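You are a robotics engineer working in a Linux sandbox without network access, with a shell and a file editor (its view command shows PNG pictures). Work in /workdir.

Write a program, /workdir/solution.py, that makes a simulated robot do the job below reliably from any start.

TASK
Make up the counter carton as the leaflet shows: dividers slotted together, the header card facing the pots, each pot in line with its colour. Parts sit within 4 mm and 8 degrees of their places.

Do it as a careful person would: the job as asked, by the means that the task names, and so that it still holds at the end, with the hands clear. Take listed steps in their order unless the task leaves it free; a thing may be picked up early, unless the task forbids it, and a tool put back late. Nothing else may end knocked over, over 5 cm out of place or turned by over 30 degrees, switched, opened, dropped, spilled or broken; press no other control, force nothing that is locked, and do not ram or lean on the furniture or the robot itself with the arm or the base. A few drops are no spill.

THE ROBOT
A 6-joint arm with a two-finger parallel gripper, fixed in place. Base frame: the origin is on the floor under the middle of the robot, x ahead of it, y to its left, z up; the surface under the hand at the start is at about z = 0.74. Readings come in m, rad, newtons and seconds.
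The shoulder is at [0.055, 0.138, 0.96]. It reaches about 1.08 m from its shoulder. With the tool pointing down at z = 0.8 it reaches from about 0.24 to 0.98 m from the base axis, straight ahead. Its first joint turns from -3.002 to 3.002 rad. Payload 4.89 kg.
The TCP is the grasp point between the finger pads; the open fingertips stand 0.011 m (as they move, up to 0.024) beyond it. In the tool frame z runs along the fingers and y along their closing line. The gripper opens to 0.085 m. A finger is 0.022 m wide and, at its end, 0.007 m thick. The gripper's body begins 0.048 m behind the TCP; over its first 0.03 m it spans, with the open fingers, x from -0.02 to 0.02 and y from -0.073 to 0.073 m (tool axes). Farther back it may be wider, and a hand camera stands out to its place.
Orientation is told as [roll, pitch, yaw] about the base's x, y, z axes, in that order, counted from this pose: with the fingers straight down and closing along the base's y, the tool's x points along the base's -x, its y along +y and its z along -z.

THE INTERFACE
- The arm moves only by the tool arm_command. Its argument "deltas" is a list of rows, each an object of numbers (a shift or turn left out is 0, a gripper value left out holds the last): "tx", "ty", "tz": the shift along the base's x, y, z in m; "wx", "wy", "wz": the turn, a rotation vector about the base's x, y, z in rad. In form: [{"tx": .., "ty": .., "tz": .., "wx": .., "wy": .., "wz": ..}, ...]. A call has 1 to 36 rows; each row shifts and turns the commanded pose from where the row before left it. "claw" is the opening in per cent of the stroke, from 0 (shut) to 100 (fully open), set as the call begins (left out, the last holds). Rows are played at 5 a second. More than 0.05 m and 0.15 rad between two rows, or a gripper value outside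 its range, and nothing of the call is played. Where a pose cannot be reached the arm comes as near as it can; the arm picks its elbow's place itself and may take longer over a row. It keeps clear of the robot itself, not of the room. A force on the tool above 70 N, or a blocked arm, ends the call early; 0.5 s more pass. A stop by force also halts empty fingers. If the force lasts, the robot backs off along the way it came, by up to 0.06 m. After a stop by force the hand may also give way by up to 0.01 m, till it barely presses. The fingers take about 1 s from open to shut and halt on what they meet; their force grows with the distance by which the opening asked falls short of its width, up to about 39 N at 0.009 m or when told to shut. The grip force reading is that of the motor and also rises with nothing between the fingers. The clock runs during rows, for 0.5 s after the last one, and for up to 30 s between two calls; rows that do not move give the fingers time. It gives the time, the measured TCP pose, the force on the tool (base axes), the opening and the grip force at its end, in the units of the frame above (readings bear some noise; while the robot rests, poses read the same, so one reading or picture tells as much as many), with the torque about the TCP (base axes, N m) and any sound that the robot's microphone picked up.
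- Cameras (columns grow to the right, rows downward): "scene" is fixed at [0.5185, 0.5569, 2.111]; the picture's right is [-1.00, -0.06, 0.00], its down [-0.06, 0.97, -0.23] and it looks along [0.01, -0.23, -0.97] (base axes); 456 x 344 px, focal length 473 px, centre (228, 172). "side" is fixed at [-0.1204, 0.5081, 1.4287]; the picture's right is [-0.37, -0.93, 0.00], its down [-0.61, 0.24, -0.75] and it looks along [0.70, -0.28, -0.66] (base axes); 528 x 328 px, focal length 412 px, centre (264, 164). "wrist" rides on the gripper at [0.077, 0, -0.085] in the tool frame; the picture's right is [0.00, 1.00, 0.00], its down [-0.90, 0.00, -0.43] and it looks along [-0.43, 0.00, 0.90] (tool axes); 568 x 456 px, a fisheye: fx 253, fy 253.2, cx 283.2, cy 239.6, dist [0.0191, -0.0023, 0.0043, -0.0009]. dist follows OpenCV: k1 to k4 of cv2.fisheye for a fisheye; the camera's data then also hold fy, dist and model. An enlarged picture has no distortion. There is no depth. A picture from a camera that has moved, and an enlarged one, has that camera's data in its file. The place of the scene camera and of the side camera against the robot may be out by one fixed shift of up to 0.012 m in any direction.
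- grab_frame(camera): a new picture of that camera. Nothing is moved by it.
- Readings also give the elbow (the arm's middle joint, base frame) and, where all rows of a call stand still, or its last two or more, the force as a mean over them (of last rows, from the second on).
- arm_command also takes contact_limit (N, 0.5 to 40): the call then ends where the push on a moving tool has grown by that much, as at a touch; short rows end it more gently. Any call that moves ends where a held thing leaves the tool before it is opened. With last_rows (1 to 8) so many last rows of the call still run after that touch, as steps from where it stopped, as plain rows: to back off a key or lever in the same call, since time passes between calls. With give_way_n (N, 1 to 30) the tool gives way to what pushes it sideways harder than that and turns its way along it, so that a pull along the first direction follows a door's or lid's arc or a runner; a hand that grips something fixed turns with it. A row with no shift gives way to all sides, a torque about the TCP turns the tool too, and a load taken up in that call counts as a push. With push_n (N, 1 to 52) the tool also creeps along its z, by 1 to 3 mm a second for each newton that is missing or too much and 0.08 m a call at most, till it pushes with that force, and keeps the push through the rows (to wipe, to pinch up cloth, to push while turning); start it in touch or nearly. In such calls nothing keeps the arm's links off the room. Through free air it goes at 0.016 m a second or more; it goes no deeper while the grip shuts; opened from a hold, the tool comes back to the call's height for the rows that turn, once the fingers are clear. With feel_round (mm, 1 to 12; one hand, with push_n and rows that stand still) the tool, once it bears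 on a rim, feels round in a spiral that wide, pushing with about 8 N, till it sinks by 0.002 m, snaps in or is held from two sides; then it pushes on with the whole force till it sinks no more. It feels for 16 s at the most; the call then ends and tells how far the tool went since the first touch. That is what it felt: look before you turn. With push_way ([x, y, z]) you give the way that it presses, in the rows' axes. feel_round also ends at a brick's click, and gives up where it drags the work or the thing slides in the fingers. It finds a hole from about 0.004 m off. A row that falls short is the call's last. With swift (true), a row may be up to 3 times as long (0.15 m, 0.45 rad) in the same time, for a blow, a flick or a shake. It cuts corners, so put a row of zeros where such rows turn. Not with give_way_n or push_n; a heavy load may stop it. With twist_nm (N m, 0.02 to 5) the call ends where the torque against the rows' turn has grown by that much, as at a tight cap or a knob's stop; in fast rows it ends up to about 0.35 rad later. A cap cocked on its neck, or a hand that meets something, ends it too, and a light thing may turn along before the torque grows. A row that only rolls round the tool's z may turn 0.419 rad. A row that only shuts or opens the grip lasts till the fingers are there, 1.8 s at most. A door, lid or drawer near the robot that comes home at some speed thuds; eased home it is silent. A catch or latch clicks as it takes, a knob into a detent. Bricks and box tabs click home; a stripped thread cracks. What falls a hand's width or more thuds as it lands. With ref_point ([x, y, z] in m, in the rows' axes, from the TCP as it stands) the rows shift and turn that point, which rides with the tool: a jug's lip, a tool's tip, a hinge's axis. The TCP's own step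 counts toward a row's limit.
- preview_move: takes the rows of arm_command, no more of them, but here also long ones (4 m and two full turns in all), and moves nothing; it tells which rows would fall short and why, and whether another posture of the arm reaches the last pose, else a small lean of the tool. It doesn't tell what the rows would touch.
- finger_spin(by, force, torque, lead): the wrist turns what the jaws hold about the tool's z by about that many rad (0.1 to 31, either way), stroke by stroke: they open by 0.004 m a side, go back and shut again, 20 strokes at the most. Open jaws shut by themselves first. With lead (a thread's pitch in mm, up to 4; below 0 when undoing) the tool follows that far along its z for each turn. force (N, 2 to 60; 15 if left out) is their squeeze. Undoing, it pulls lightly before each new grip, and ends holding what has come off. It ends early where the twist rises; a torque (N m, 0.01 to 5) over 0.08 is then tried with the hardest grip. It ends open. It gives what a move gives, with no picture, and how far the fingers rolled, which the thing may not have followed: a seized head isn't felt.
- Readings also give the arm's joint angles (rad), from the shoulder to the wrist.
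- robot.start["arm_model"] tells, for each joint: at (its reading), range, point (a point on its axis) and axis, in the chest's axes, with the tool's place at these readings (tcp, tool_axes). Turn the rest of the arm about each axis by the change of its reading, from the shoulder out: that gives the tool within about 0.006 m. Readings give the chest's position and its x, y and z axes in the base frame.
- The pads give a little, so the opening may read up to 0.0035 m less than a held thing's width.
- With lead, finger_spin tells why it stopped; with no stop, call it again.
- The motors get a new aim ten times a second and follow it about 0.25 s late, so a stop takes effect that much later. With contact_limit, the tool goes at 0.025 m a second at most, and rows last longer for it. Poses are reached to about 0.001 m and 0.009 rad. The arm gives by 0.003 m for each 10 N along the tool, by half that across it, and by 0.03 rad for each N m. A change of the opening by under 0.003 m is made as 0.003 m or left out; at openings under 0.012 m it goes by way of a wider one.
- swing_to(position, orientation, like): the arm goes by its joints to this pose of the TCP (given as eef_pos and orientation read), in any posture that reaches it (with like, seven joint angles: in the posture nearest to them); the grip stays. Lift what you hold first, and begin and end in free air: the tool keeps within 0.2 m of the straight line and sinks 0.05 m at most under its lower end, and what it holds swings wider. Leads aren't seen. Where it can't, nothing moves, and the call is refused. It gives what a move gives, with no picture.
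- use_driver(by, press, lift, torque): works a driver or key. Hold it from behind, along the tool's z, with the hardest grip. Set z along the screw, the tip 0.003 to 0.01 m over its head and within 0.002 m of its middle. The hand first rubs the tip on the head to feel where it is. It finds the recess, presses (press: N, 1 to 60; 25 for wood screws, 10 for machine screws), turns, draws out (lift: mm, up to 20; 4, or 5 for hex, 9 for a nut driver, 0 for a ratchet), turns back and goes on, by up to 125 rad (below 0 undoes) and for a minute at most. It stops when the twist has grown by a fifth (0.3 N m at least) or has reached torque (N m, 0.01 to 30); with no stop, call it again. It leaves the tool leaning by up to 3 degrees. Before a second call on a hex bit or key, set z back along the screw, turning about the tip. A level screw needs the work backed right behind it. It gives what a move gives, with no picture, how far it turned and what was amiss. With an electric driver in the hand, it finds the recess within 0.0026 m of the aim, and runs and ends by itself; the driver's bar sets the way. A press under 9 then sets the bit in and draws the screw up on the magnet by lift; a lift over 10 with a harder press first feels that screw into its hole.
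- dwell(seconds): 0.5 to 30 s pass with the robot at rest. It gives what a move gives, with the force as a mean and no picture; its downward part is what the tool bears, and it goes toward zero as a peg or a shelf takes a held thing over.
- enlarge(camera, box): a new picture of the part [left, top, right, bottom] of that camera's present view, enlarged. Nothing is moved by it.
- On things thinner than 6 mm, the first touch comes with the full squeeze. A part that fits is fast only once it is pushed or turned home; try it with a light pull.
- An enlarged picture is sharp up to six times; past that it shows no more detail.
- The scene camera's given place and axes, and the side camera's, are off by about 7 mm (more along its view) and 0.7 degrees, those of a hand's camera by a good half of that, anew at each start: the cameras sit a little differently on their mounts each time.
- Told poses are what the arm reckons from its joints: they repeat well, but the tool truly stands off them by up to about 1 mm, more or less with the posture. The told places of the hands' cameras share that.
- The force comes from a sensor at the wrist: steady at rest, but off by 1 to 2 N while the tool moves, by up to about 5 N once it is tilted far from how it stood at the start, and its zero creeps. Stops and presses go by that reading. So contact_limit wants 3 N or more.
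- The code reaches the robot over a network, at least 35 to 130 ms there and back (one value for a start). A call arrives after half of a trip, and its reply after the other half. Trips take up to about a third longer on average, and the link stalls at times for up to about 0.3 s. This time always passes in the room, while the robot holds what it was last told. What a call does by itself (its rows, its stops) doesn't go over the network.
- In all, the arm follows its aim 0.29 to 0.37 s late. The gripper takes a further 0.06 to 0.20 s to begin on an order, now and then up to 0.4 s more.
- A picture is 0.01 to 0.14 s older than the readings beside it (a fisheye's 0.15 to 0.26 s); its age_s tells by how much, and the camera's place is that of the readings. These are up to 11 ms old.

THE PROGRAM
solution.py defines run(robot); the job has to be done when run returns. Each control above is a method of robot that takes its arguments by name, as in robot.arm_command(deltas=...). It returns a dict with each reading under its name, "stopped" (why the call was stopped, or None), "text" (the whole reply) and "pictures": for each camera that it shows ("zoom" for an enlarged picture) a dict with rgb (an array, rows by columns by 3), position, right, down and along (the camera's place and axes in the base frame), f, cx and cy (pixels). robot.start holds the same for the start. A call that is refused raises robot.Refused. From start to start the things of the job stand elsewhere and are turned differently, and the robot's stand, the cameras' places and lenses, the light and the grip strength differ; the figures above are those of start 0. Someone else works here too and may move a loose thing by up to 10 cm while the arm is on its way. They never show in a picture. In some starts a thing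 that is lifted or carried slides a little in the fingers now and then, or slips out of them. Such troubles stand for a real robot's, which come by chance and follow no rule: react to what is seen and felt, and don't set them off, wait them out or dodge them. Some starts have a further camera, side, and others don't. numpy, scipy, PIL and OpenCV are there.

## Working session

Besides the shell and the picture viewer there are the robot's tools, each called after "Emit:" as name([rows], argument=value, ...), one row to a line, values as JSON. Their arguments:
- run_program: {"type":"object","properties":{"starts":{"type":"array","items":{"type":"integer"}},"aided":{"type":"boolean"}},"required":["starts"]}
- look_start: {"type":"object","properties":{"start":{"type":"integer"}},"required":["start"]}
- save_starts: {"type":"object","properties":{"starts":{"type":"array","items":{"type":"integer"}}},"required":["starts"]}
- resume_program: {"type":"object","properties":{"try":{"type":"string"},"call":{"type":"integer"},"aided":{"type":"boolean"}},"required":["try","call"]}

Start 0 reads:
clock: 0.0
eef_pos: [0.5552, 0.1532, 1.054]
orientation: [0.002, 0.0, 0.0]
wrist_force: [0.0, 0.0, 0.0]
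wrist_torque: [0.0, 0.0, 0.0]
finger_gap: 0.0852
grip_force: 0.0
joint angles: [0.038, 0.045, 0.0, 1.754, 1.798, 1.569, 0.038]
elbow: [0.0788, 0.0083, 1.385]
chest position: [0.0001, 0.0001, 0.9601]
chest axes: [[1.0, 0.0, 0.0], [0.0, 1.0, 0.0], [0.0, 0.0, 1.0]]
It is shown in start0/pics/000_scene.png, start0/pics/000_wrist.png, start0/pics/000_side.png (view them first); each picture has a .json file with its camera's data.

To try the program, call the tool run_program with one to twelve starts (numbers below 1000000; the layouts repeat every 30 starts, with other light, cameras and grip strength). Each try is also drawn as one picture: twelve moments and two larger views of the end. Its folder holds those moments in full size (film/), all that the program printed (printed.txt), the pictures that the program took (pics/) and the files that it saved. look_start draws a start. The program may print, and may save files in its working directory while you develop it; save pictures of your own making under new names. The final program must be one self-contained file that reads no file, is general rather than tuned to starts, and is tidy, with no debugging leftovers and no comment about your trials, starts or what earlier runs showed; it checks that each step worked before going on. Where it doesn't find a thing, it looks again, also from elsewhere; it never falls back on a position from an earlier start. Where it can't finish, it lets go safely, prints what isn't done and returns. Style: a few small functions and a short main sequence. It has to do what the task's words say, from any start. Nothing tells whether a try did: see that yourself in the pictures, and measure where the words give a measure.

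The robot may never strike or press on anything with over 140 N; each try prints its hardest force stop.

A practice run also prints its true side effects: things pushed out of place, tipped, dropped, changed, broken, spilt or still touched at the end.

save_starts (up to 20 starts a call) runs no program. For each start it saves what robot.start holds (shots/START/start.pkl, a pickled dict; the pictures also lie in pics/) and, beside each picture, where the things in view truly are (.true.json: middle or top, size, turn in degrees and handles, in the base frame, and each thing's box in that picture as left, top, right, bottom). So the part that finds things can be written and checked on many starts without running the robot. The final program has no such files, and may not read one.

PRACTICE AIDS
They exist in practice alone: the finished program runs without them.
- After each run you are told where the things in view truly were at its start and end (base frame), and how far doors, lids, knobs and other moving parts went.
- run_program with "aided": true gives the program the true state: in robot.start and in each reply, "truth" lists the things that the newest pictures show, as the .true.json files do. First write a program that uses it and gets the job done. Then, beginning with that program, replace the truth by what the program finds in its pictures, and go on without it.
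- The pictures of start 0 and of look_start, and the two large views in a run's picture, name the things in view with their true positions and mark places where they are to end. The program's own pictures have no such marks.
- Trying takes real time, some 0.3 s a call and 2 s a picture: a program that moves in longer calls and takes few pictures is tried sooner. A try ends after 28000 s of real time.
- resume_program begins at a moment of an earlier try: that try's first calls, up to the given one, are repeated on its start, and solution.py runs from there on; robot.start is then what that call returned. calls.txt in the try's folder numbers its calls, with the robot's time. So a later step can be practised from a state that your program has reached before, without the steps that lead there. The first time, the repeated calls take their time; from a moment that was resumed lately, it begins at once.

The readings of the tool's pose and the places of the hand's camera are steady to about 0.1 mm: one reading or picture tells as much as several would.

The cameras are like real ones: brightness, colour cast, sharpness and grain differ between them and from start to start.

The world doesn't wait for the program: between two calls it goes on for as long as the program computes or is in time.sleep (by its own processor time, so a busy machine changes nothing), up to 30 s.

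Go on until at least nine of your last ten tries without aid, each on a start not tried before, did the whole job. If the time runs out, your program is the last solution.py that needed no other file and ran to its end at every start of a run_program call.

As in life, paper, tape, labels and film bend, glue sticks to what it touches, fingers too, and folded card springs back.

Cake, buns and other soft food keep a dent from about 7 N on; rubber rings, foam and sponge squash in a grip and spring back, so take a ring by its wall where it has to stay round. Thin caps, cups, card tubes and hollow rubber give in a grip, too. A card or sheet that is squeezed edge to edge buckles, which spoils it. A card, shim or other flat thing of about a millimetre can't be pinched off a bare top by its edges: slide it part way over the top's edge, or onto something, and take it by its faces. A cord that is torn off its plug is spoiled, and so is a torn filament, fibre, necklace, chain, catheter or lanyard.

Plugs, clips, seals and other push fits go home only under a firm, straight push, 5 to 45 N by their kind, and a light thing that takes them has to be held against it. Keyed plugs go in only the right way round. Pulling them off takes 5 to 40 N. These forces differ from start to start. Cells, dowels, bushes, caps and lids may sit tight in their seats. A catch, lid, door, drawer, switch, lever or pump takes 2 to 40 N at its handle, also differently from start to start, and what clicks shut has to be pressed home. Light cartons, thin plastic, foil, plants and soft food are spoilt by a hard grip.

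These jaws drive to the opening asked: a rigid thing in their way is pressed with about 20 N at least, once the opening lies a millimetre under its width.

```bash
cd /workdir; ls -laR . | head -50; for f in start0/pics/*.json; do echo $f; cat $f; echo; done; nproc; free -g; python3 -c "import cv2,numpy,scipy;print(cv2.__version__,numpy.__version__,scipy.__version__)"; pip list 2>/dev/null
```

```text
.:
total 16
drwxr-xr-x  4 agent agent 4096 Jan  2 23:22 .
drwxr-xr-x 22 root  root  4096 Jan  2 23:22 ..
drwxr-xr-x  2 agent agent 4096 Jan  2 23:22 pics
drwxr-xr-x  3 agent agent 4096 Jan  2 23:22 start0

./pics:
total 8
drwxr-xr-x 2 agent agent 4096 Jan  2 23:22 .
drwxr-xr-x 4 agent agent 4096 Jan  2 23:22 ..

./start0:
total 12
drwxr-xr-x 3 agent agent 4096 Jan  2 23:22 .
drwxr-xr-x 4 agent agent 4096 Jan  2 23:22 ..
drwxr-xr-x 2 agent agent 4096 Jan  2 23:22 pics

./start0/pics:
total 1000
drwxr-xr-x 2 agent agent   4096 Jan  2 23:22 .
drwxr-xr-x 3 agent agent   4096 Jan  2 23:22 ..
-rw-r--r-- 1 agent agent    198 Jan  1  1970 000_scene.json
-rw-r--r-- 1 agent agent 252143 Jan  1  1970 000_scene.png
-rw-r--r-- 1 agent agent    200 Jan  1  1970 000_side.json
-rw-r--r-- 1 agent agent 311732 Jan  1  1970 000_side.png
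-rw-r--r-- 1 agent agent    271 Jan  1  1970 000_wrist.json
-rw-r--r-- 1 agent agent 431438 Jan  1  1970 000_wrist.png
start0/pics/000_scene.json
{"position": [0.5185, 0.5569, 2.111], "right": [-0.9984, -0.0568, 0.0], "down": [-0.0553, 0.9726, -0.2258], "along": [0.0128, -0.2254, -0.9742], "f": 472.6, "cx": 228.0, "cy": 172.0, "age_s": 0.131}
start0/pics/000_side.json
{"position": [-0.1204, 0.5081, 1.4287], "right": [-0.3707, -0.9288, 0.0], "down": [-0.6103, 0.2436, -0.7538], "along": [0.7001, -0.2794, -0.6571], "f": 411.5, "cx": 264.0, "cy": 164.0, "age_s": 0.113}
start0/pics/000_wrist.json
{"position": [0.4795, 0.153, 1.1381], "right": [-0.0011, 1.0, 0.0009], "down": [0.9033, 0.0006, 0.4291], "along": [0.4291, 0.0012, -0.9033], "f": 253.0, "cx": 283.2, "cy": 239.6, "fy": 253.2, "dist": [0.0191, -0.0023, 0.0043, -0.0009], "model": "fisheye", "age_s": 0.197}
2
               total        used        free      shared  buff/cache   available
Mem:               3           0           3           0           0           3
Swap:              0           0           0
4.12.0 2.3.5 1.16.1
```

View /workdir/start0/pics/000_scene.png

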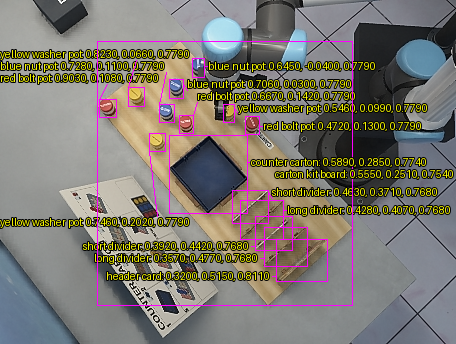

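View /workdir/start0/pics/000_wrist.png

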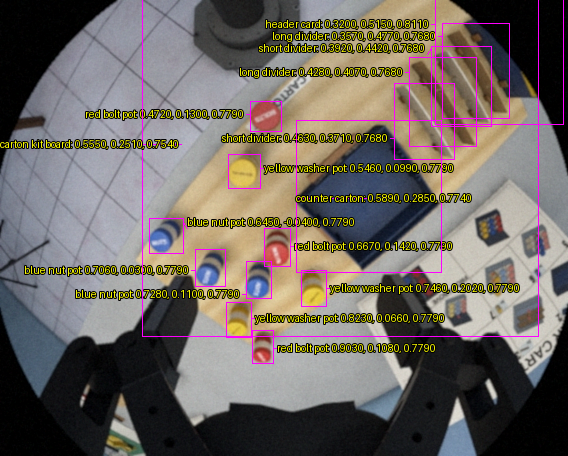

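View /workdir/start0/pics/000_side.png

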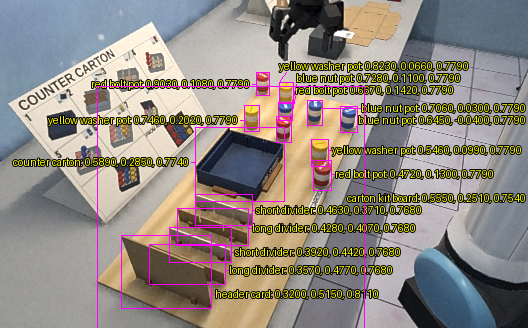

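Emit:
save_starts(starts=[0,1,2,3,4,5,6,7,8,9,10,11,12,13,14,15,16,17,18,19])

```text
shots/0: start.pkl, pics/000_scene.true.json, pics/000_wrist.true.json, pics/000_side.true.json
shots/1: start.pkl, pics/000_scene.true.json, pics/000_wrist.true.json, pics/000_side.true.json
shots/2: start.pkl, pics/000_scene.true.json, pics/000_wrist.true.json, pics/000_side.true.json
shots/3: start.pkl, pics/000_scene.true.json, pics/000_wrist.true.json, pics/000_side.true.json
shots/4: start.pkl, pics/000_scene.true.json, pics/000_wrist.true.json, pics/000_side.true.json
shots/5: start.pkl, pics/000_scene.true.json, pics/000_wrist.true.json, pics/000_side.true.json
shots/6: start.pkl, pics/000_scene.true.json, pics/000_wrist.true.json, pics/000_side.true.json
shots/7: start.pkl, pics/000_scene.true.json, pics/000_wrist.true.json, pics/000_side.true.json
shots/8: start.pkl, pics/000_scene.true.json, pics/000_wrist.true.json, pics/000_side.true.json
shots/9: start.pkl, pics/000_scene.true.json, pics/000_wrist.true.json, pics/000_side.true.json
shots/10: start.pkl, pics/000_scene.true.json, pics/000_wrist.true.json, pics/000_side.true.json
shots/11: start.pkl, pics/000_scene.true.json, pics/000_wrist.true.json, pics/000_side.true.json
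shots/12: start.pkl, pics/000_scene.true.json, pics/000_wrist.true.json, pics/000_side.true.json
shots/13: start.pkl, pics/000_scene.true.json, pics/000_wrist.true.json, pics/000_side.true.json
shots/14: start.pkl, pics/000_scene.true.json, pics/000_wrist.true.json, pics/000_side.true.json
shots/15: start.pkl, pics/000_scene.true.json, pics/000_wrist.true.json, pics/000_side.true.json
shots/16: start.pkl, pics/000_scene.true.json, pics/000_wrist.true.json, pics/000_side.true.json
shots/17: start.pkl, pics/000_scene.true.json, pics/000_wrist.true.json, pics/000_side.true.json
shots/18: start.pkl, pics/000_scene.true.json, pics/000_wrist.true.json, pics/000_side.true.json
shots/19: start.pkl, pics/000_scene.true.json, pics/000_wrist.true.json, pics/000_side.true.json
```

Emit:
look_start(start=1)

```text
clock: 0.0
eef_pos: [0.2728, 0.3354, 1.0783]
orientation: [0.0, 0.0, 0.002]
wrist_force: [0.0, 0.0, 0.0]
wrist_torque: [0.0, 0.0, 0.0]
finger_gap: 0.0851
grip_force: 0.1
joint angles: [0.661, -0.274, 0.0, 1.969, 1.695, 1.571, 0.66]
elbow: [-0.035, -0.065, 1.3691]
chest position: [0.0001, -0.0, 0.9602]
chest axes: [[1.0, 0.0, 0.0], [0.0, 1.0, 0.0], [0.0, 0.0, 1.0]]
pictures: runs/002_start1/pics/000_scene.png, runs/002_start1/pics/000_wrist.png, runs/002_start1/pics/000_side.png
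```

Emit:
save_starts(starts=[20,21,22,23,24,25,26,27,28,29])

```text
shots/20: start.pkl, pics/000_scene.true.json, pics/000_wrist.true.json, pics/000_side.true.json
shots/21: start.pkl, pics/000_scene.true.json, pics/000_wrist.true.json, pics/000_side.true.json
shots/22: start.pkl, pics/000_scene.true.json, pics/000_wrist.true.json, pics/000_side.true.json
shots/23: start.pkl, pics/000_scene.true.json, pics/000_wrist.true.json, pics/000_side.true.json
shots/24: start.pkl, pics/000_scene.true.json, pics/000_wrist.true.json, pics/000_side.true.json
shots/25: start.pkl, pics/000_scene.true.json, pics/000_wrist.true.json, pics/000_side.true.json
shots/26: start.pkl, pics/000_scene.true.json, pics/000_wrist.true.json, pics/000_side.true.json
shots/27: start.pkl, pics/000_scene.true.json, pics/000_wrist.true.json, pics/000_side.true.json
shots/28: start.pkl, pics/000_scene.true.json, pics/000_wrist.true.json, pics/000_side.true.json
shots/29: start.pkl, pics/000_scene.true.json, pics/000_wrist.true.json, pics/000_side.true.json
```

```bash
cd /workdir; ls shots/0 shots/0/pics; cat shots/0/pics/000_scene.true.json; python3 -c "
import pickle
d=pickle.load(open('shots/0/start.pkl','rb'))
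for k,v in d.items():
    if k!='pictures': print(k,v)
for k,v in d['pictures'].items(): print(k,{a:(b if a!='rgb' else b.shape) for a,b in v.items()})
"
```

```text
shots/0:
pics
start.pkl

shots/0/pics:
000_scene.json
000_scene.png
000_scene.true.json
000_side.json
000_side.png
000_side.true.json
000_wrist.json
000_wrist.png
000_wrist.true.json
{"time_s": 0.0, "things": [{"name": "long divider", "centre": [0.428, 0.407, 0.768], "size": [0.16, 0.003, 0.038], "yaw": -135.0, "tilt": 0, "foot_top_z": [0.749, 0.787], "box": [240, 200, 283, 239]}, {"name": "short divider", "centre": [0.463, 0.371, 0.768], "size": [0.136, 0.003, 0.038], "yaw": -135.0, "tilt": 0, "foot_top_z": [0.749, 0.787], "box": [232, 190, 268, 223]}, {"name": "long divider", "centre": [0.357, 0.477, 0.768], "size": [0.16, 0.003, 0.038], "yaw": -135.0, "tilt": 0, "foot_top_z": [0.749, 0.787], "box": [264, 227, 307, 266]}, {"name": "short divider", "centre": [0.392, 0.442, 0.768], "size": [0.136, 0.003, 0.038], "yaw": -135.0, "tilt": 0, "foot_top_z": [0.749, 0.787], "box": [255, 216, 292, 250]}, {"name": "red bolt pot", "centre": [0.472, 0.13, 0.779], "size": [0.038, 0.038, 0.06], "yaw": -66.0, "tilt": 0, "foot_top_z": [0.749, 0.809], "box": [245, 116, 259, 134]}, {"name": "red bolt pot", "centre": [0.903, 0.108, 0.779], "size": [0.038, 0.038, 0.06], "yaw": 21.0, "tilt": 0, "foot_top_z": [0.749, 0.809], "box": [99, 99, 116, 117]}, {"name": "red bolt pot", "centre": [0.667, 0.142, 0.779], "size": [0.038, 0.038, 0.06], "yaw": 16.0, "tilt": 0, "foot_top_z": [0.749, 0.809], "box": [179, 115, 193, 133]}, {"name": "blue nut pot", "centre": [0.645, -0.04, 0.779], "size": [0.038, 0.038, 0.06], "yaw": 98.0, "tilt": 0, "foot_top_z": [0.749, 0.809], "box": [192, 58, 204, 77]}, {"name": "blue nut pot", "centre": [0.728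, 0.11, 0.779], "size": [0.038, 0.038, 0.06], "yaw": -14.0, "tilt": 0, "foot_top_z": [0.749, 0.809], "box": [159, 104, 174, 122]}, {"name": "blue nut pot", "centre": [0.706, 0.03, 0.779], "size": [0.038, 0.038, 0.06], "yaw": -25.0, "tilt": 0, "foot_top_z": [0.749, 0.809], "box": [169, 79, 183, 98]}, {"name": "yellow washer pot", "centre": [0.746, 0.202, 0.779], "size": [0.038, 0.038, 0.06], "yaw": -33.0, "tilt": 0, "foot_top_z": [0.749, 0.809], "box": [149, 133, 165, 151]}, {"name": "yellow washer pot", "centre": [0.823, 0.066, 0.779], "size": [0.038, 0.038, 0.06], "yaw": 140.0, "tilt": 0, "foot_top_z": [0.749, 0.809], "box": [128, 87, 144, 106]}, {"name": "yellow washer pot", "centre": [0.546, 0.099, 0.779], "size": [0.038, 0.038, 0.06], "yaw": -99.0, "tilt": 0, "foot_top_z": [0.749, 0.809], "box": [223, 104, 234, 122]}, {"name": "header card", "centre": [0.32, 0.515, 0.811], "size": [0.16, 0.003, 0.125], "yaw": 45.0, "tilt": 1, "foot_top_z": [0.749, 0.874], "box": [276, 239, 327, 281]}, {"name": "carton kit board", "centre": [0.555, 0.251, 0.754], "size": [0.78, 0.33, 0.029], "yaw": -45.0, "tilt": 0, "foot_top_z": [0.74, 0.769], "box": [97, 41, 352, 305]}, {"name": "counter carton", "centre": [0.589, 0.285, 0.774], "size": [0.168, 0.151, 0.051], "yaw": -45.0, "tilt": 0, "foot_top_z": [0.749, 0.8], "box": [169, 135, 247, 213]}]}stopped None
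text clock: 0.0
eef_pos: [0.5552, 0.1532, 1.054]
orientation: [0.002, 0.0, 0.0]
wrist_force: [0.0, 0.0, 0.0]
wrist_torque: [0.0, 0.0, 0.0]
finger_gap: 0.0852
grip_force: 0.0
joint angles: [0.038, 0.045, 0.0, 1.754, 1.798, 1.569, 0.038]
elbow: [0.0788, 0.0083, 1.385]
chest position: [0.0001, 0.0001, 0.9601]
chest axes: [[1.0, 0.0, 0.0], [0.0, 1.0, 0.0], [0.0, 0.0, 1.0]]
clock 0.0
eef_pos [0.5552, 0.1532, 1.054]
orientation [0.002, 0.0, 0.0]
wrist_force [0.0, 0.0, 0.0]
wrist_torque [0.0, 0.0, 0.0]
finger_gap 0.0852
grip_force 0.0
joint angles [0.038, 0.045, 0.0, 1.754, 1.798, 1.569, 0.038]
elbow [0.0788, 0.0083, 1.385]
chest position [0.0001, 0.0001, 0.9601]
chest axes [[1.0, 0.0, 0.0], [0.0, 1.0, 0.0], [0.0, 0.0, 1.0]]
arm_model {'at': [0.03805, 0.04485, 0.0, 1.75371, 1.79769, 1.56975, 0.0384], 'range': [[-2.96706, 2.96706], [-1.65806, 1.95477], [0.0, 0.0], [0.03491, 2.86234], [-1.15192, 4.76475], [-2.96706, 2.96706], [-3.05433, 3.05433]], 'point': [[0.06, 0.0, 0.0], [0.0548, 0.1379, 0.0], [0.0548, 0.1379, 0.0], [0.0788, 0.0077, 0.4246], [0.4604, 0.0222, 0.3361], [0.4556, 0.1491, 0.3361], [0.5554, 0.153, 0.236]], 'axis': [[0.0, 0.0, 1.0], [-0.038, 0.9993, 0.0], [0.0, 0.0, 0.0], [-0.038, 0.9993, 0.0], [0.038, -0.9993, 0.0], [-0.9993, -0.038, 0.0007], [-0.0008, 0.001, -1.0]], 'slides': [False, False, False, False, False, False, False], 'tcp': [0.5553, 0.1532, 0.094], 'tool_axes': [[-1.0, 0.0003, 0.0008], [0.0003, 1.0, 0.001], [-0.0008, 0.001, -1.0]]}
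scene {'position': array([0.5185, 0.5569, 2.111 ]), 'right': array([-0.9984, -0.0568,  0.    ]), 'down': array([-0.0553,  0.9726, -0.2258]), 'along': array([ 0.0128, -0.2254, -0.9742]), 'f': 472.6, 'cx': 228.0, 'cy': 172.0, 'age_s': 0.131, 'rgb': (344, 456, 3)}
wrist {'position': array([0.4795, 0.153 , 1.1381]), 'right': array([-1.1e-03,  1.0e+00,  9.0e-04]), 'down': array([9.033e-01, 6.000e-04, 4.291e-01]), 'along': array([ 0.4291,  0.0012, -0.9033]), 'f': 253.0, 'cx': 283.2, 'cy': 239.6, 'fy': 253.2, 'dist': array([ 0.0191, -0.0023,  0.0043, -0.0009]), 'model': 'fisheye', 'age_s': 0.197, 'rgb': (456, 568, 3)}
side {'position': array([-0.1204,  0.5081,  1.4287]), 'right': array([-0.3707, -0.9288,  0.    ]), 'down': array([-0.6103,  0.2436, -0.7538]), 'along': array([ 0.7001, -0.2794, -0.6571]), 'f': 411.5, 'cx': 264.0, 'cy': 164.0, 'age_s': 0.113, 'rgb': (328, 528, 3)}
```

```bash
cd /workdir; mkdir -p dev; cat > dev/layouts.py <<'E'
import json,glob,pickle,numpy as np
for s in range(30):
    th={}
    for f in glob.glob(f'shots/{s}/pics/*.true.json'):
        for t in json.load(open(f))['things']:
            th[(t['name'],tuple(t['centre']))]=t
    th=list(th.values())
    d=pickle.load(open(f'shots/{s}/start.pkl','rb'))
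    b=[t for t in th if 'board' in t['name']][0]
    print('==',s,list(d['pictures']),d['eef_pos'],'chest',d['chest position'],'board',b['centre'],b['size'],b['yaw'],b['foot_top_z'], 'n',len(th))
    a=np.radians(b['yaw']);R=np.array([[np.cos(a),np.sin(a)],[-np.sin(a),np.cos(a)]])
    out=[]
    for t in sorted(th,key=lambda t:t['name']):
        if t is b: continue
        p=R@(np.array(t['centre'][:2])-b['centre'][:2])
        if 'pot' in t['name']:
            out.append(f"{t['name'][0]}({p[0]*1000:.0f},{p[1]*1000:.0f})")
        else:
            print('   ',t['name'],np.round(p*1000),t['size'],(t['yaw']-b['yaw']+180)%360-180,t['tilt'],t['foot_top_z'])
    print('   ',' '.join(out),[t['size'] for t in th if 'pot' in t['name']][0])
E
python3 dev/layouts.py
```

```text
== 0 ['scene', 'wrist', 'side'] [0.5552, 0.1532, 1.054] chest [0.0001, 0.0001, 0.9601] board [0.555, 0.251, 0.754] [0.78, 0.33, 0.029] -45.0 [0.74, 0.769] n 16
    counter carton [-0. 48.] [0.168, 0.151, 0.051] 0.0 0 [0.749, 0.8]
    header card [-353.   21.] [0.16, 0.003, 0.125] 90.0 1 [0.749, 0.874]
    long divider [-200.   21.] [0.16, 0.003, 0.038] -90.0 0 [0.749, 0.787]
    long divider [-300.   20.] [0.16, 0.003, 0.038] -90.0 0 [0.749, 0.787]
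    short divider [-150.   20.] [0.136, 0.003, 0.038] -90.0 0 [0.749, 0.787]
    short divider [-250.   20.] [0.136, 0.003, 0.038] -90.0 0 [0.749, 0.787]
    b(269,-142) b(222,23) b(263,-49) r(27,-144) r(347,145) r(156,2) y(170,100) y(320,59) y(101,-114) [0.038, 0.038, 0.06]
== 1 ['scene', 'wrist', 'side'] [0.2728, 0.3354, 1.0783] chest [0.0001, -0.0, 0.9602] board [0.555, 0.322, 0.754] [0.78, 0.33, 0.029] -45.0 [0.74, 0.769] n 15
    header card [-352.   20.] [0.16, 0.003, 0.125] 90.0 1 [0.749, 0.874]
    long divider [-199.   20.] [0.16, 0.003, 0.038] -90.0 0 [0.749, 0.787]
    long divider [-300.   20.] [0.16, 0.003, 0.038] -90.0 0 [0.749, 0.787]
    short divider [-150.   20.] [0.136, 0.003, 0.038] -90.0 0 [0.749, 0.787]
    short divider [-250.   20.] [0.136, 0.003, 0.038] -90.0 0 [0.749, 0.787]
    b(371,-125) b(77,-158) b(265,148) r(180,16) r(332,129) r(222,-133) y(381,-2) y(3,-89) y(134,-54) [0.038, 0.038, 0.06]
== 2 ['scene', 'wrist', 'side'] [0.533, 0.2992, 1.0477] chest [0.0001, -0.0001, 0.96] board [0.732, 0.216, 0.754] [0.78, 0.33, 0.029] -45.0 [0.74, 0.769] n 16
    counter carton [ 0. 48.] [0.168, 0.151, 0.051] 0.0 0 [0.749, 0.8]
    header card [-353.   19.] [0.16, 0.003, 0.125] 90.0 1 [0.749, 0.874]
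    long divider [-199.   20.] [0.16, 0.003, 0.038] -90.0 0 [0.749, 0.787]
    long divider [-300.   20.] [0.16, 0.003, 0.038] -90.0 0 [0.749, 0.787]
    short divider [-150.   20.] [0.136, 0.003, 0.038] -90.0 0 [0.749, 0.787]
    short divider [-250.   20.] [0.136, 0.003, 0.038] -90.0 0 [0.749, 0.787]
    b(185,-112) b(117,-146) b(280,-151) r(-15,-111) r(231,74) r(58,-78) y(125,135) y(350,-163) y(446,-70) [0.038, 0.038, 0.06]
== 3 ['scene', 'wrist', 'side'] [0.6054, -0.0156, 1.0073] chest [-0.0001, 0.0002, 0.9599] board [0.59, 0.145, 0.754] [0.78, 0.33, 0.029] -45.0 [0.74, 0.769] n 16
    counter carton [ 1. 49.] [0.168, 0.151, 0.051] 0.0 0 [0.749, 0.8]
    header card [-353.   21.] [0.16, 0.003, 0.125] 90.0 1 [0.749, 0.874]
    long divider [-200.   21.] [0.16, 0.003, 0.038] -90.0 0 [0.749, 0.787]
    long divider [-300.   20.] [0.16, 0.003, 0.038] -90.0 0 [0.749, 0.787]
    short divider [-149.   21.] [0.136, 0.003, 0.038] -90.0 0 [0.749, 0.787]
    short divider [-250.   21.] [0.136, 0.003, 0.038] -90.0 0 [0.749, 0.787]
    b(240,-102) b(143,-44) b(153,-141) r(439,30) r(245,-18) r(-30,-129) y(101,158) y(80,-141) y(322,-147) [0.038, 0.038, 0.06]
== 4 ['scene', 'wrist', 'side'] [0.5565, 0.0687, 1.0418] chest [0.0001, 0.0001, 0.9599] board [0.626, 0.18, 0.754] [0.78, 0.33, 0.029] -45.0 [0.74, 0.769] n 16
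    counter carton [-1. 49.] [0.168, 0.151, 0.051] 0.0 0 [0.749, 0.8]
    header card [-354.   20.] [0.16, 0.003, 0.125] 90.0 1 [0.749, 0.874]
    long divider [-200.   21.] [0.16, 0.003, 0.038] -90.0 0 [0.749, 0.787]
    long divider [-301.   21.] [0.16, 0.003, 0.038] -90.0 0 [0.749, 0.787]
    short divider [-151.   21.] [0.136, 0.003, 0.038] -90.0 0 [0.749, 0.787]
    short divider [-250.   20.] [0.136, 0.003, 0.038] -90.0 0 [0.749, 0.787]
    b(129,61) b(293,83) b(23,-117) r(441,31) r(361,164) r(123,-123) y(163,-2) y(-40,-140) y(267,-160) [0.038, 0.038, 0.06]
== 5 ['scene', 'wrist', 'side'] [0.6185, 0.0555, 0.9956] chest [0.0, 0.0001, 0.96] board [0.555, 0.18, 0.754] [0.78, 0.33, 0.029] -45.0 [0.74, 0.769] n 16
    counter carton [-1. 49.] [0.168, 0.151, 0.051] 0.0 0 [0.749, 0.8]
    header card [-353.   21.] [0.16, 0.003, 0.125] 90.0 1 [0.749, 0.874]
    long divider [-200.   21.] [0.16, 0.003, 0.038] -90.0 0 [0.749, 0.787]
    long divider [-301.   21.] [0.16, 0.003, 0.038] -90.0 0 [0.749, 0.787]
    short divider [-151.   21.] [0.136, 0.003, 0.038] -90.0 0 [0.749, 0.787]
    short divider [-250.   20.] [0.136, 0.003, 0.038] -90.0 0 [0.749, 0.787]
    b(388,-59) b(-38,-105) b(375,64) r(267,-148) r(349,-122) r(80,-139) y(179,64) y(129,160) y(202,-46) [0.038, 0.038, 0.06]Traceback (most recent call last):
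  File "/workdir/dev/layouts.py", line 9, in <module>
    b=[t for t in th if 'board' in t['name']][0]
      ~~~~~~~~~~~~~~~~~~~~~~~~~~~~~~~~~~~~~~~^^^
IndexError: list index out of range
```

```bash
cd /workdir; cat > dev/layouts.py <<'E'
import json,glob,pickle,numpy as np
for s in range(30):
    th={}
    for f in glob.glob(f'shots/{s}/pics/*.true.json'):
        for t in json.load(open(f))['things']:
            th[(t['name'],tuple(t['centre']))]=t
    th=list(th.values())
    d=pickle.load(open(f'shots/{s}/start.pkl','rb'))
    b=[t for t in th if 'board' in t['name']]
    if not b:
        print('==',s,[(t['name'],t['centre'],t['yaw']) for t in th if 'pot' not in t['name']]);continue
    b=b[0]
    print('==',s,len(d['pictures']),d['eef_pos'],'board',b['centre'],b['size'],b['yaw'], 'n',len(th))
    a=np.radians(b['yaw']);R=np.array([[np.cos(a),np.sin(a)],[-np.sin(a),np.cos(a)]])
    out=[];o2=[]
    for t in sorted(th,key=lambda t:t['name']):
        if t is b: continue
        p=R@(np.array(t['centre'][:2])-b['centre'][:2])
        if 'pot' in t['name']:
            out.append(f"{t['name'][0]}({p[0]*1000:.0f},{p[1]*1000:.0f},{t['foot_top_z'][0]*1000-740:.0f})")
        else:
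            o2.append(f"{t['name'][0]}({p[0]*1000:.0f},{p[1]*1000:.0f},{(t['yaw']-b['yaw']+180)%360-180:.0f},{t['size'][0]})")
    print('   ',' '.join(o2))
    print('   ',' '.join(out))
E
python3 dev/layouts.py
python3 - <<'E'
import pickle,numpy as np,cv2
for cam in ['scene','side']:
    ims=[]
    for s in range(12):
        d=pickle.load(open(f'/workdir/shots/{s}/start.pkl','rb'))
        p=d['pictures'][cam]; print(s,cam,p['position'],p['rgb'].shape,p['f'])
        ims.append(cv2.resize(p['rgb'],(456,344)))
    cv2.imwrite(f'/workdir/pics/m_{cam}.png',np.vstack([np.hstack(ims[i:i+4]) for i in (0,4,8)])[:,:,::-1])
E
```

```text
== 0 3 [0.5552, 0.1532, 1.054] board [0.555, 0.251, 0.754] [0.78, 0.33, 0.029] -45.0 n 16
    c(-0,48,0,0.168) h(-353,21,90,0.16) l(-200,21,-90,0.16) l(-300,20,-90,0.16) s(-150,20,-90,0.136) s(-250,20,-90,0.136)
    b(269,-142,9) b(222,23,9) b(263,-49,9) r(27,-144,9) r(347,145,9) r(156,2,9) y(170,100,9) y(320,59,9) y(101,-114,9)
== 1 3 [0.2728, 0.3354, 1.0783] board [0.555, 0.322, 0.754] [0.78, 0.33, 0.029] -45.0 n 15
    h(-352,20,90,0.16) l(-199,20,-90,0.16) l(-300,20,-90,0.16) s(-150,20,-90,0.136) s(-250,20,-90,0.136)
    b(371,-125,9) b(77,-158,9) b(265,148,9) r(180,16,9) r(332,129,9) r(222,-133,9) y(381,-2,9) y(3,-89,9) y(134,-54,9)
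== 2 3 [0.533, 0.2992, 1.0477] board [0.732, 0.216, 0.754] [0.78, 0.33, 0.029] -45.0 n 16
    c(0,48,0,0.168) h(-353,19,90,0.16) l(-199,20,-90,0.16) l(-300,20,-90,0.16) s(-150,20,-90,0.136) s(-250,20,-90,0.136)
    b(185,-112,9) b(117,-146,9) b(280,-151,9) r(-15,-111,9) r(231,74,9) r(58,-78,9) y(125,135,9) y(350,-163,9) y(446,-70,-8)
== 3 3 [0.6054, -0.0156, 1.0073] board [0.59, 0.145, 0.754] [0.78, 0.33, 0.029] -45.0 n 16
    c(1,49,0,0.168) h(-353,21,90,0.16) l(-200,21,-90,0.16) l(-300,20,-90,0.16) s(-149,21,-90,0.136) s(-250,21,-90,0.136)
    b(240,-102,9) b(143,-44,9) b(153,-141,9) r(439,30,-4) r(245,-18,9) r(-30,-129,9) y(101,158,9) y(80,-141,9) y(322,-147,9)
== 4 3 [0.5565, 0.0687, 1.0418] board [0.626, 0.18, 0.754] [0.78, 0.33, 0.029] -45.0 n 16
    c(-1,49,0,0.168) h(-354,20,90,0.16) l(-200,21,-90,0.16) l(-301,21,-90,0.16) s(-151,21,-90,0.136) s(-250,20,-90,0.136)
    b(129,61,9) b(293,83,9) b(23,-117,9) r(441,31,-4) r(361,164,9) r(123,-123,9) y(163,-2,9) y(-40,-140,9) y(267,-160,9)
== 5 3 [0.6185, 0.0555, 0.9956] board [0.555, 0.18, 0.754] [0.78, 0.33, 0.029] -45.0 n 16
    c(-1,49,0,0.168) h(-353,21,90,0.16) l(-200,21,-90,0.16) l(-301,21,-90,0.16) s(-151,21,-90,0.136) s(-250,20,-90,0.136)
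    b(388,-59,9) b(-38,-105,9) b(375,64,9) r(267,-148,9) r(349,-122,9) r(80,-139,9) y(179,64,9) y(129,160,9) y(202,-46,9)
== 6 [('long divider', [0.428, 0.336, 0.768], -135.0), ('short divider', [0.463, 0.301, 0.768], -135.0), ('long divider', [0.357, 0.407, 0.768], -135.0), ('short divider', [0.392, 0.371, 0.768], -135.0), ('header card', [0.32, 0.444, 0.811], 45.0)]
== 7 [('long divider', [0.534, 0.513, 0.768], -135.0), ('short divider', [0.569, 0.477, 0.768], -135.0), ('long divider', [0.463, 0.583, 0.768], -135.0), ('short divider', [0.499, 0.548, 0.768], -135.0), ('header card', [0.426, 0.621, 0.811], 45.0)]
== 8 3 [0.4999, 0.2077, 1.0456] board [0.555, 0.322, 0.754] [0.78, 0.33, 0.029] -45.0 n 16
    c(-0,48,0,0.168) h(-352,20,90,0.16) l(-199,20,-90,0.16) l(-300,20,-90,0.16) s(-150,20,-90,0.136) s(-250,20,-90,0.136)
    b(445,-4,-8) b(446,163,-4) b(262,-58,9) r(-20,-136,9) r(214,35,9) r(301,95,9) y(151,121,9) y(79,-74,9) y(266,-147,9)
== 9 3 [0.3885, 0.4242, 1.0643] board [0.555, 0.251, 0.754] [0.78, 0.33, 0.029] -45.0 n 16
    c(-0,48,0,0.168) h(-353,21,90,0.16) l(-200,21,-90,0.16) l(-300,20,-90,0.16) s(-150,20,-90,0.136) s(-250,20,-90,0.136)
    b(122,160,9) b(-11,-143,9) b(65,-107,9) r(145,21,9) r(360,214,-8) r(182,-126,9) y(298,-80,9) y(282,-162,9) y(442,56,0)
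== 10 3 [0.5072, 0.2097, 1.1011] board [0.626, 0.392, 0.754] [0.78, 0.33, 0.029] -45.0 n 16
    c(-1,49,0,0.168) h(-354,20,90,0.16) l(-200,21,-90,0.16) l(-301,21,-90,0.16) s(-151,21,-90,0.136) s(-250,20,-90,0.136)
    b(238,-134,9) b(74,-127,9) b(238,-45,9) r(-33,-95,9) r(190,132,9) r(128,-56,9) y(-135,149,9) y(383,-149,9) y(445,-16,-4)
== 11 [('long divider', [0.569, 0.336, 0.768], -135.0), ('short divider', [0.605, 0.301, 0.768], -135.0), ('long divider', [0.499, 0.407, 0.768], -135.0), ('short divider', [0.534, 0.371, 0.768], -135.0), ('header card', [0.461, 0.444, 0.811], 45.0)]
== 12 3 [0.5196, 0.2098, 1.0025] board [0.661, 0.357, 0.754] [0.78, 0.33, 0.029] -45.0 n 16
    c(1,49,0,0.168) h(-353,21,90,0.16) l(-200,21,-90,0.16) l(-300,20,-90,0.16) s(-150,20,-90,0.136) s(-250,21,-90,0.136)
    b(317,161,9) b(243,156,9) b(296,-129,9) r(204,-51,9) r(385,-87,9) r(70,163,9) y(312,-18,9) y(80,-97,9) y(246,68,9)
== 13 3 [0.4583, 0.4166, 0.9982] board [0.661, 0.216, 0.754] [0.78, 0.33, 0.029] -45.0 n 16
    c(1,49,0,0.168) h(-352,20,90,0.16) l(-199,20,-90,0.16) l(-300,20,-90,0.16) s(-150,20,-90,0.136) s(-250,21,-90,0.136)
    b(356,-142,9) b(278,217,-8) b(237,-80,9) r(216,-151,9) r(139,146,9) r(63,-114,9) y(385,-54,9) y(447,100,-4) y(139,-66,9)
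== 14 3 [0.4789, 0.028, 0.9941] board [0.59, 0.216, 0.754] [0.78, 0.33, 0.029] -45.0 n 16
    c(1,49,0,0.168) h(-352,20,90,0.16) l(-199,20,-90,0.16) l(-300,20,-90,0.16) s(-149,21,-90,0.136) s(-250,21,-90,0.136)
    b(443,-132,-4) b(132,37,9) b(314,-137,9) r(316,9,9) r(241,80,9) r(96,-109,9) y(212,-157,9) y(16,-111,9) y(334,160,9)
== 15 [('long divider', [0.499, 0.336, 0.768], -135.0), ('short divider', [0.534, 0.301, 0.768], -135.0), ('long divider', [0.428, 0.407, 0.768], -135.0), ('short divider', [0.463, 0.371, 0.768], -135.0), ('header card', [0.39, 0.444, 0.811], 45.0)]
== 16 3 [0.5491, 0.1127, 1.0513] board [0.626, 0.322, 0.754] [0.78, 0.33, 0.029] -45.0 n 16
    c(0,48,0,0.168) h(-353,19,90,0.16) l(-199,20,-90,0.16) l(-300,20,-90,0.16) s(-150,20,-90,0.136) s(-250,20,-90,0.136)
    b(151,158,9) b(436,137,-1) b(292,217,-4) r(97,-144,9) r(312,-11,9) r(264,-124,9) y(165,-148,9) y(134,78,9) y(379,24,9)
== 17 [('long divider', [0.569, 0.407, 0.768], -135.0), ('short divider', [0.605, 0.371, 0.768], -135.0), ('long divider', [0.499, 0.477, 0.768], -135.0), ('short divider', [0.534, 0.442, 0.768], -135.0), ('header card', [0.461, 0.515, 0.811], 45.0)]
== 18 3 [0.5459, 0.126, 1.0889] board [0.555, 0.251, 0.754] [0.78, 0.33, 0.029] -45.0 n 16
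    c(-0,48,0,0.168) h(-353,21,90,0.16) l(-200,21,-90,0.16) l(-300,20,-90,0.16) s(-150,20,-90,0.136) s(-250,20,-90,0.136)
    b(219,-1,9) b(139,43,9) b(376,95,9) r(444,-71,-8) r(317,-142,9) r(-63,-101,9) y(141,-133,9) y(229,139,9) y(373,26,9)
== 19 3 [0.5446, 0.1325, 1.0372] board [0.52, 0.286, 0.754] [0.78, 0.33, 0.029] -45.0 n 16
    c(-1,49,0,0.168) h(-354,20,90,0.16) l(-201,20,-90,0.16) l(-301,21,-90,0.16) s(-151,21,-90,0.136) s(-250,20,-90,0.136)
    b(308,21,9) b(240,-8,9) b(185,-123,9) r(294,221,-6) r(363,104,9) r(-6,-98,9) y(120,-88,9) y(263,-160,9) y(447,-75,-5)
== 20 [('long divider', [0.534, 0.513, 0.768], -135.0), ('short divider', [0.569, 0.477, 0.768], -135.0), ('long divider', [0.463, 0.583, 0.768], -135.0), ('short divider', [0.499, 0.548, 0.768], -135.0), ('header card', [0.426, 0.621, 0.811], 45.0)]
== 21 [('long divider', [0.534, 0.442, 0.768], -135.0), ('short divider', [0.569, 0.407, 0.768], -135.0), ('long divider', [0.463, 0.513, 0.768], -135.0), ('short divider', [0.499, 0.477, 0.768], -135.0), ('header card', [0.426, 0.55, 0.811], 45.0)]
== 22 [('long divider', [0.428, 0.336, 0.768], -135.0), ('short divider', [0.463, 0.301, 0.768], -135.0), ('long divider', [0.357, 0.407, 0.768], -135.0), ('short divider', [0.392, 0.371, 0.768], -135.0), ('header card', [0.32, 0.444, 0.811], 45.0)]
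== 23 3 [0.5366, 0.1909, 1.0099] board [0.59, 0.216, 0.754] [0.78, 0.33, 0.029] -45.0 n 16
    c(1,49,0,0.168) h(-352,20,90,0.16) l(-199,20,-90,0.16) l(-300,20,-90,0.16) s(-149,21,-90,0.136) s(-250,21,-90,0.136)
    b(363,91,9) b(49,-132,9) b(176,114,9) r(238,-140,9) r(253,11,9) r(145,-80,9) y(76,-71,9) y(385,20,9) y(301,216,-4)
== 24 3 [0.5276, 0.1888, 1.0127] board [0.555, 0.251, 0.754] [0.78, 0.33, 0.029] -45.0 n 16
    c(-0,48,0,0.168) h(-353,21,90,0.16) l(-200,21,-90,0.16) l(-300,20,-90,0.16) s(-150,20,-90,0.136) s(-250,20,-90,0.136)
    b(310,-109,9) b(226,162,9) b(223,85,9) r(218,-10,9) r(140,150,9) r(-151,-103,9) y(366,-28,9) y(140,79,9) y(180,-134,9)
== 25 3 [0.6015, 0.1192, 1.0515] board [0.661, 0.216, 0.754] [0.78, 0.33, 0.029] -45.0 n 16
    c(1,49,0,0.168) h(-352,20,90,0.16) l(-199,20,-90,0.16) l(-300,20,-90,0.16) s(-150,20,-90,0.136) s(-250,21,-90,0.136)
    b(350,-139,9) b(-8,-83,9) b(305,162,9) r(139,53,9) r(113,161,9) r(262,-148,9) y(153,-124,9) y(320,4,9) y(444,109,-4)
== 26 [('long divider', [0.569, 0.407, 0.768], -135.0), ('short divider', [0.605, 0.371, 0.768], -135.0), ('long divider', [0.499, 0.477, 0.768], -135.0), ('short divider', [0.534, 0.442, 0.768], -135.0), ('header card', [0.461, 0.515, 0.811], 45.0)]
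== 27 3 [0.606, -0.1013, 1.0353] board [0.626, 0.18, 0.754] [0.78, 0.33, 0.029] -45.0 n 16
    c(-1,49,0,0.168) h(-354,20,90,0.16) l(-200,21,-90,0.16) l(-301,21,-90,0.16) s(-151,21,-90,0.136) s(-250,20,-90,0.136)
    b(360,-118,9) b(18,-98,9) b(223,131,9) r(334,118,9) r(327,28,9) r(-57,-124,9) y(187,-71,9) y(445,98,-4) y(445,6,-4)
== 28 3 [0.3927, 0.2314, 1.0165] board [0.697, 0.18, 0.754] [0.78, 0.33, 0.029] -45.0 n 16
    c(-1,49,0,0.168) h(-354,20,90,0.16) l(-201,20,-90,0.16) l(-301,21,-90,0.16) s(-151,21,-90,0.136) s(-250,20,-90,0.136)
    b(76,164,9) b(71,-132,9) b(308,-151,9) r(132,-144,9) r(139,9,9) r(-168,-112,9) y(324,157,9) y(-49,-127,9) y(161,160,9)
== 29 [('long divider', [0.534, 0.301, 0.768], -135.0), ('short divider', [0.569, 0.265, 0.768], -135.0), ('long divider', [0.463, 0.371, 0.768], -135.0), ('short divider', [0.499, 0.336, 0.768], -135.0), ('header card', [0.426, 0.409, 0.811], 45.0)]
0 scene [0.5185 0.5569 2.111 ] (344, 456, 3) 472.6
1 scene [0.5639 0.207  1.7933] (344, 456, 3) 329.9
2 scene [ 0.7517 -0.3264  2.1004] (344, 456, 3) 472.6
3 scene [0.8762 0.1506 1.7664] (344, 456, 3) 370.3
4 scene [0.6284 0.2083 1.8159] (344, 456, 3) 355.2
5 scene [0.7297 0.3591 2.1069] (344, 456, 3) 472.6
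6 scene [ 0.4694 -0.0559  1.7796] (344, 456, 3) 456.9
7 scene [0.4995 0.2322 1.8074] (344, 456, 3) 360.9
8 scene [ 0.2944 -0.0759  2.1438] (344, 456, 3) 472.6
9 scene [ 0.5781 -0.0568  1.8153] (344, 456, 3) 383.5
10 scene [0.6468 0.0055 1.7578] (344, 456, 3) 396.2
11 scene [ 0.723  -0.17    1.7792] (344, 456, 3) 367.0
0 side [-0.1204  0.5081  1.4287] (328, 528, 3) 411.5
1 side [ 0.7442 -0.319   1.5395] (328, 528, 3) 349.9
2 side [ 1.0149 -0.4832  1.5325] (328, 528, 3) 339.5
3 side [ 0.6359 -0.6732  1.4473] (328, 528, 3) 450.6
4 side [ 1.0126 -0.5676  1.383 ] (328, 528, 3) 375.4
5 side [ 0.688  -0.9328  1.5587] (328, 528, 3) 450.6
6 side [ 0.9257 -0.7082  1.7047] (328, 528, 3) 450.6
7 side [ 0.8146 -0.3028  1.5262] (328, 528, 3) 356.5
8 side [ 0.6219 -0.4425  1.5561] (328, 528, 3) 447.1
9 side [ 0.6889 -0.8931  2.205 ] (328, 528, 3) 450.6
10 side [ 1.0801 -0.6547  1.5443] (328, 528, 3) 450.6
11 side [ 1.0491 -0.5792  1.3588] (328, 528, 3) 354.6
```

View /workdir/pics/m_scene.png

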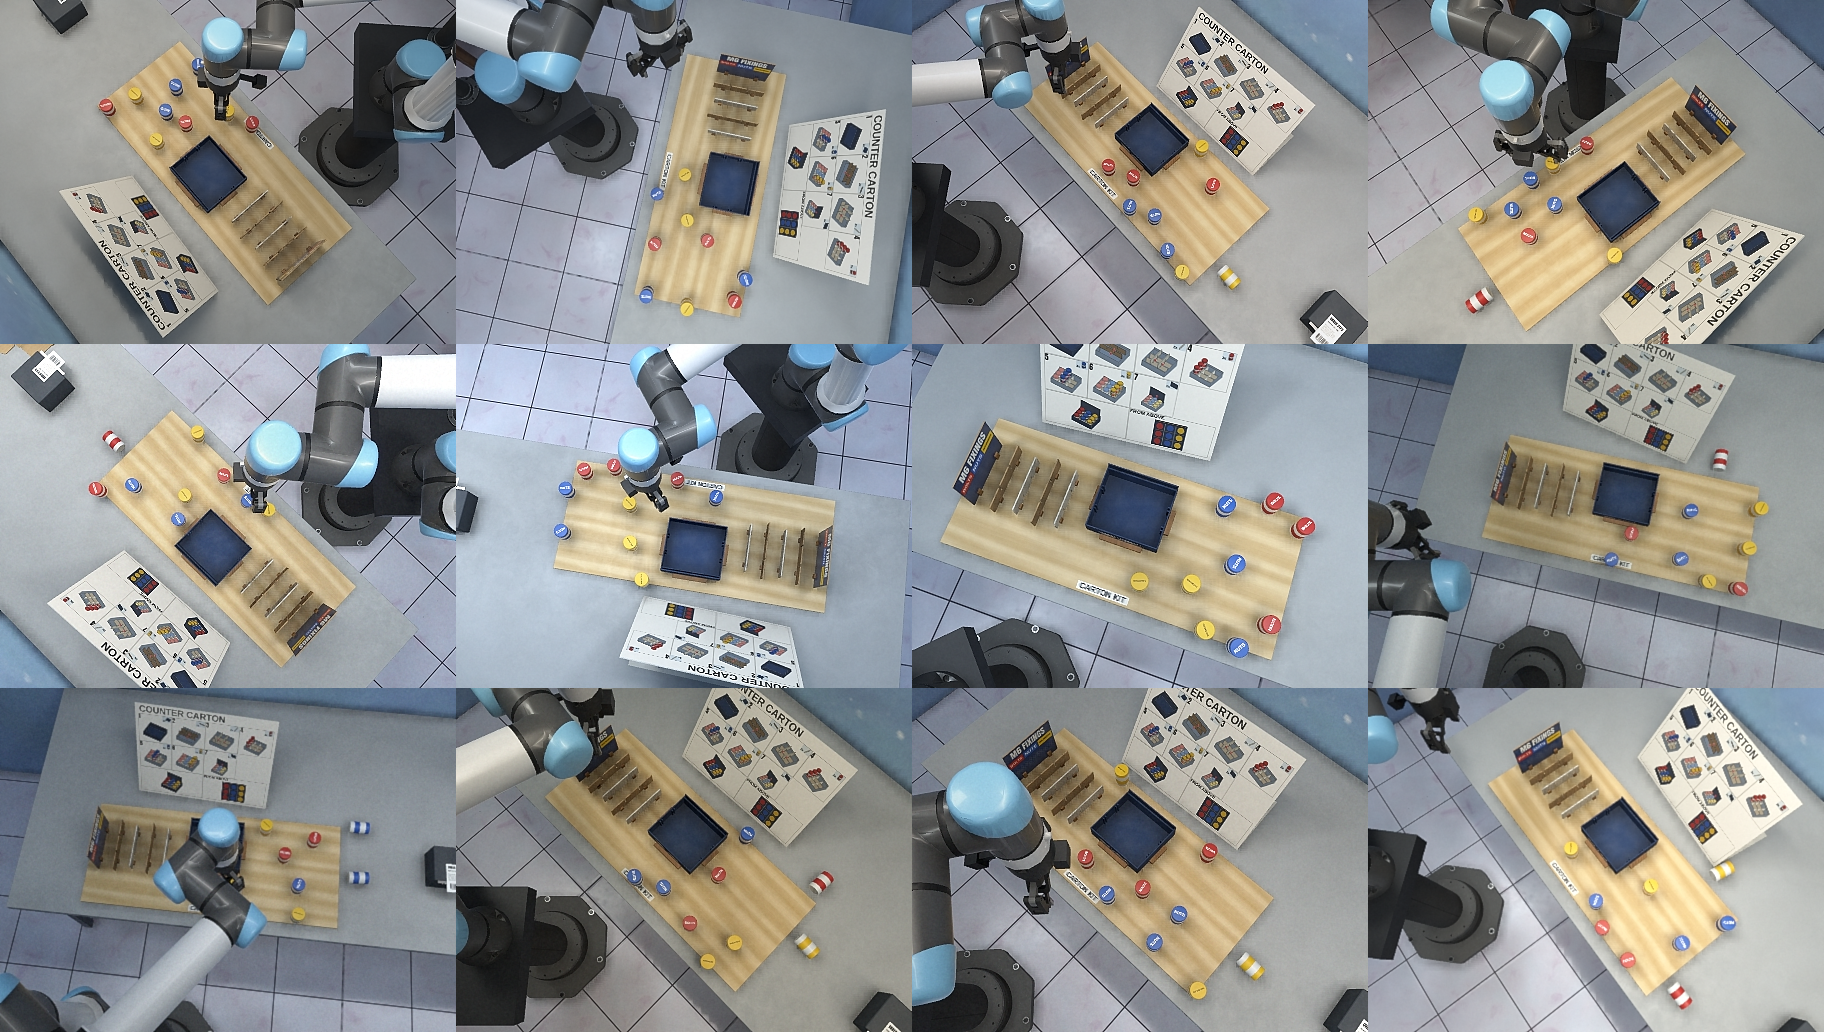

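```bash
cd /workdir; cat > solution.py <<'E'
import numpy as np, pickle
from scipy.spatial.transform import Rotation as Rot
R0=np.diag([-1.,1,-1])
def run(robot):
    st={'r':robot.start}
    def pose():
        r=st['r']; return np.array(r['eef_pos']), Rot.from_euler('xyz',r['orientation'])
    def move(p,rpy,claw=None):
        p0,r0=pose(); d=np.array(p)-p0; w=(rpy*r0.inv()).as_rotvec()
        n=int(max(np.linalg.norm(d)/0.045,np.linalg.norm(w)/0.14))+1
        rows=[dict(tx=d[0]/n,ty=d[1]/n,tz=d[2]/n,wx=w[0]/n,wy=w[1]/n,wz=w[2]/n)]*n+[{}]*2
        st['r']=robot.arm_command(deltas=rows)
        print(st['r']['text'], list(st['r']['pictures']), list(st['r']))
    def enl(c,b):
        r=robot.enlarge(camera=c,box=b)
        print(r['text'],{k:{a:(b if a!='rgb' else b.shape) for a,b in v.items()} for k,v in r['pictures'].items()})
    print(robot.start.get('truth'))
    enl('side',[0,10,220,230])
    B=np.array([.555,.251,0]); u=np.array([1,-1,0])/2**.5; v=np.array([1,1,0])/2**.5; z=np.array([0,0,1.])
    move(B+0.1*v+1.0*z,Rot.from_euler('xyz',[0,-0.45,np.pi/4]))
    r=robot.grab_frame(camera='wrist'); print(r['text'],list(r))
    enl('wrist',[130,50,430,300])
    move(B+0.07*v+0.88*z,Rot.from_euler('xyz',[0,0,np.pi/4]))
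    robot.grab_frame(camera='wrist')
    enl('wrist',[150,50,420,290])
    move(B+0.02*v-0.07*u+0.86*z,Rot.from_euler('xyz',[0,0,3*np.pi/4]))
    robot.grab_frame(camera='wrist')
    enl('wrist',[150,10,420,250])
E
```

```text
(no output)
```

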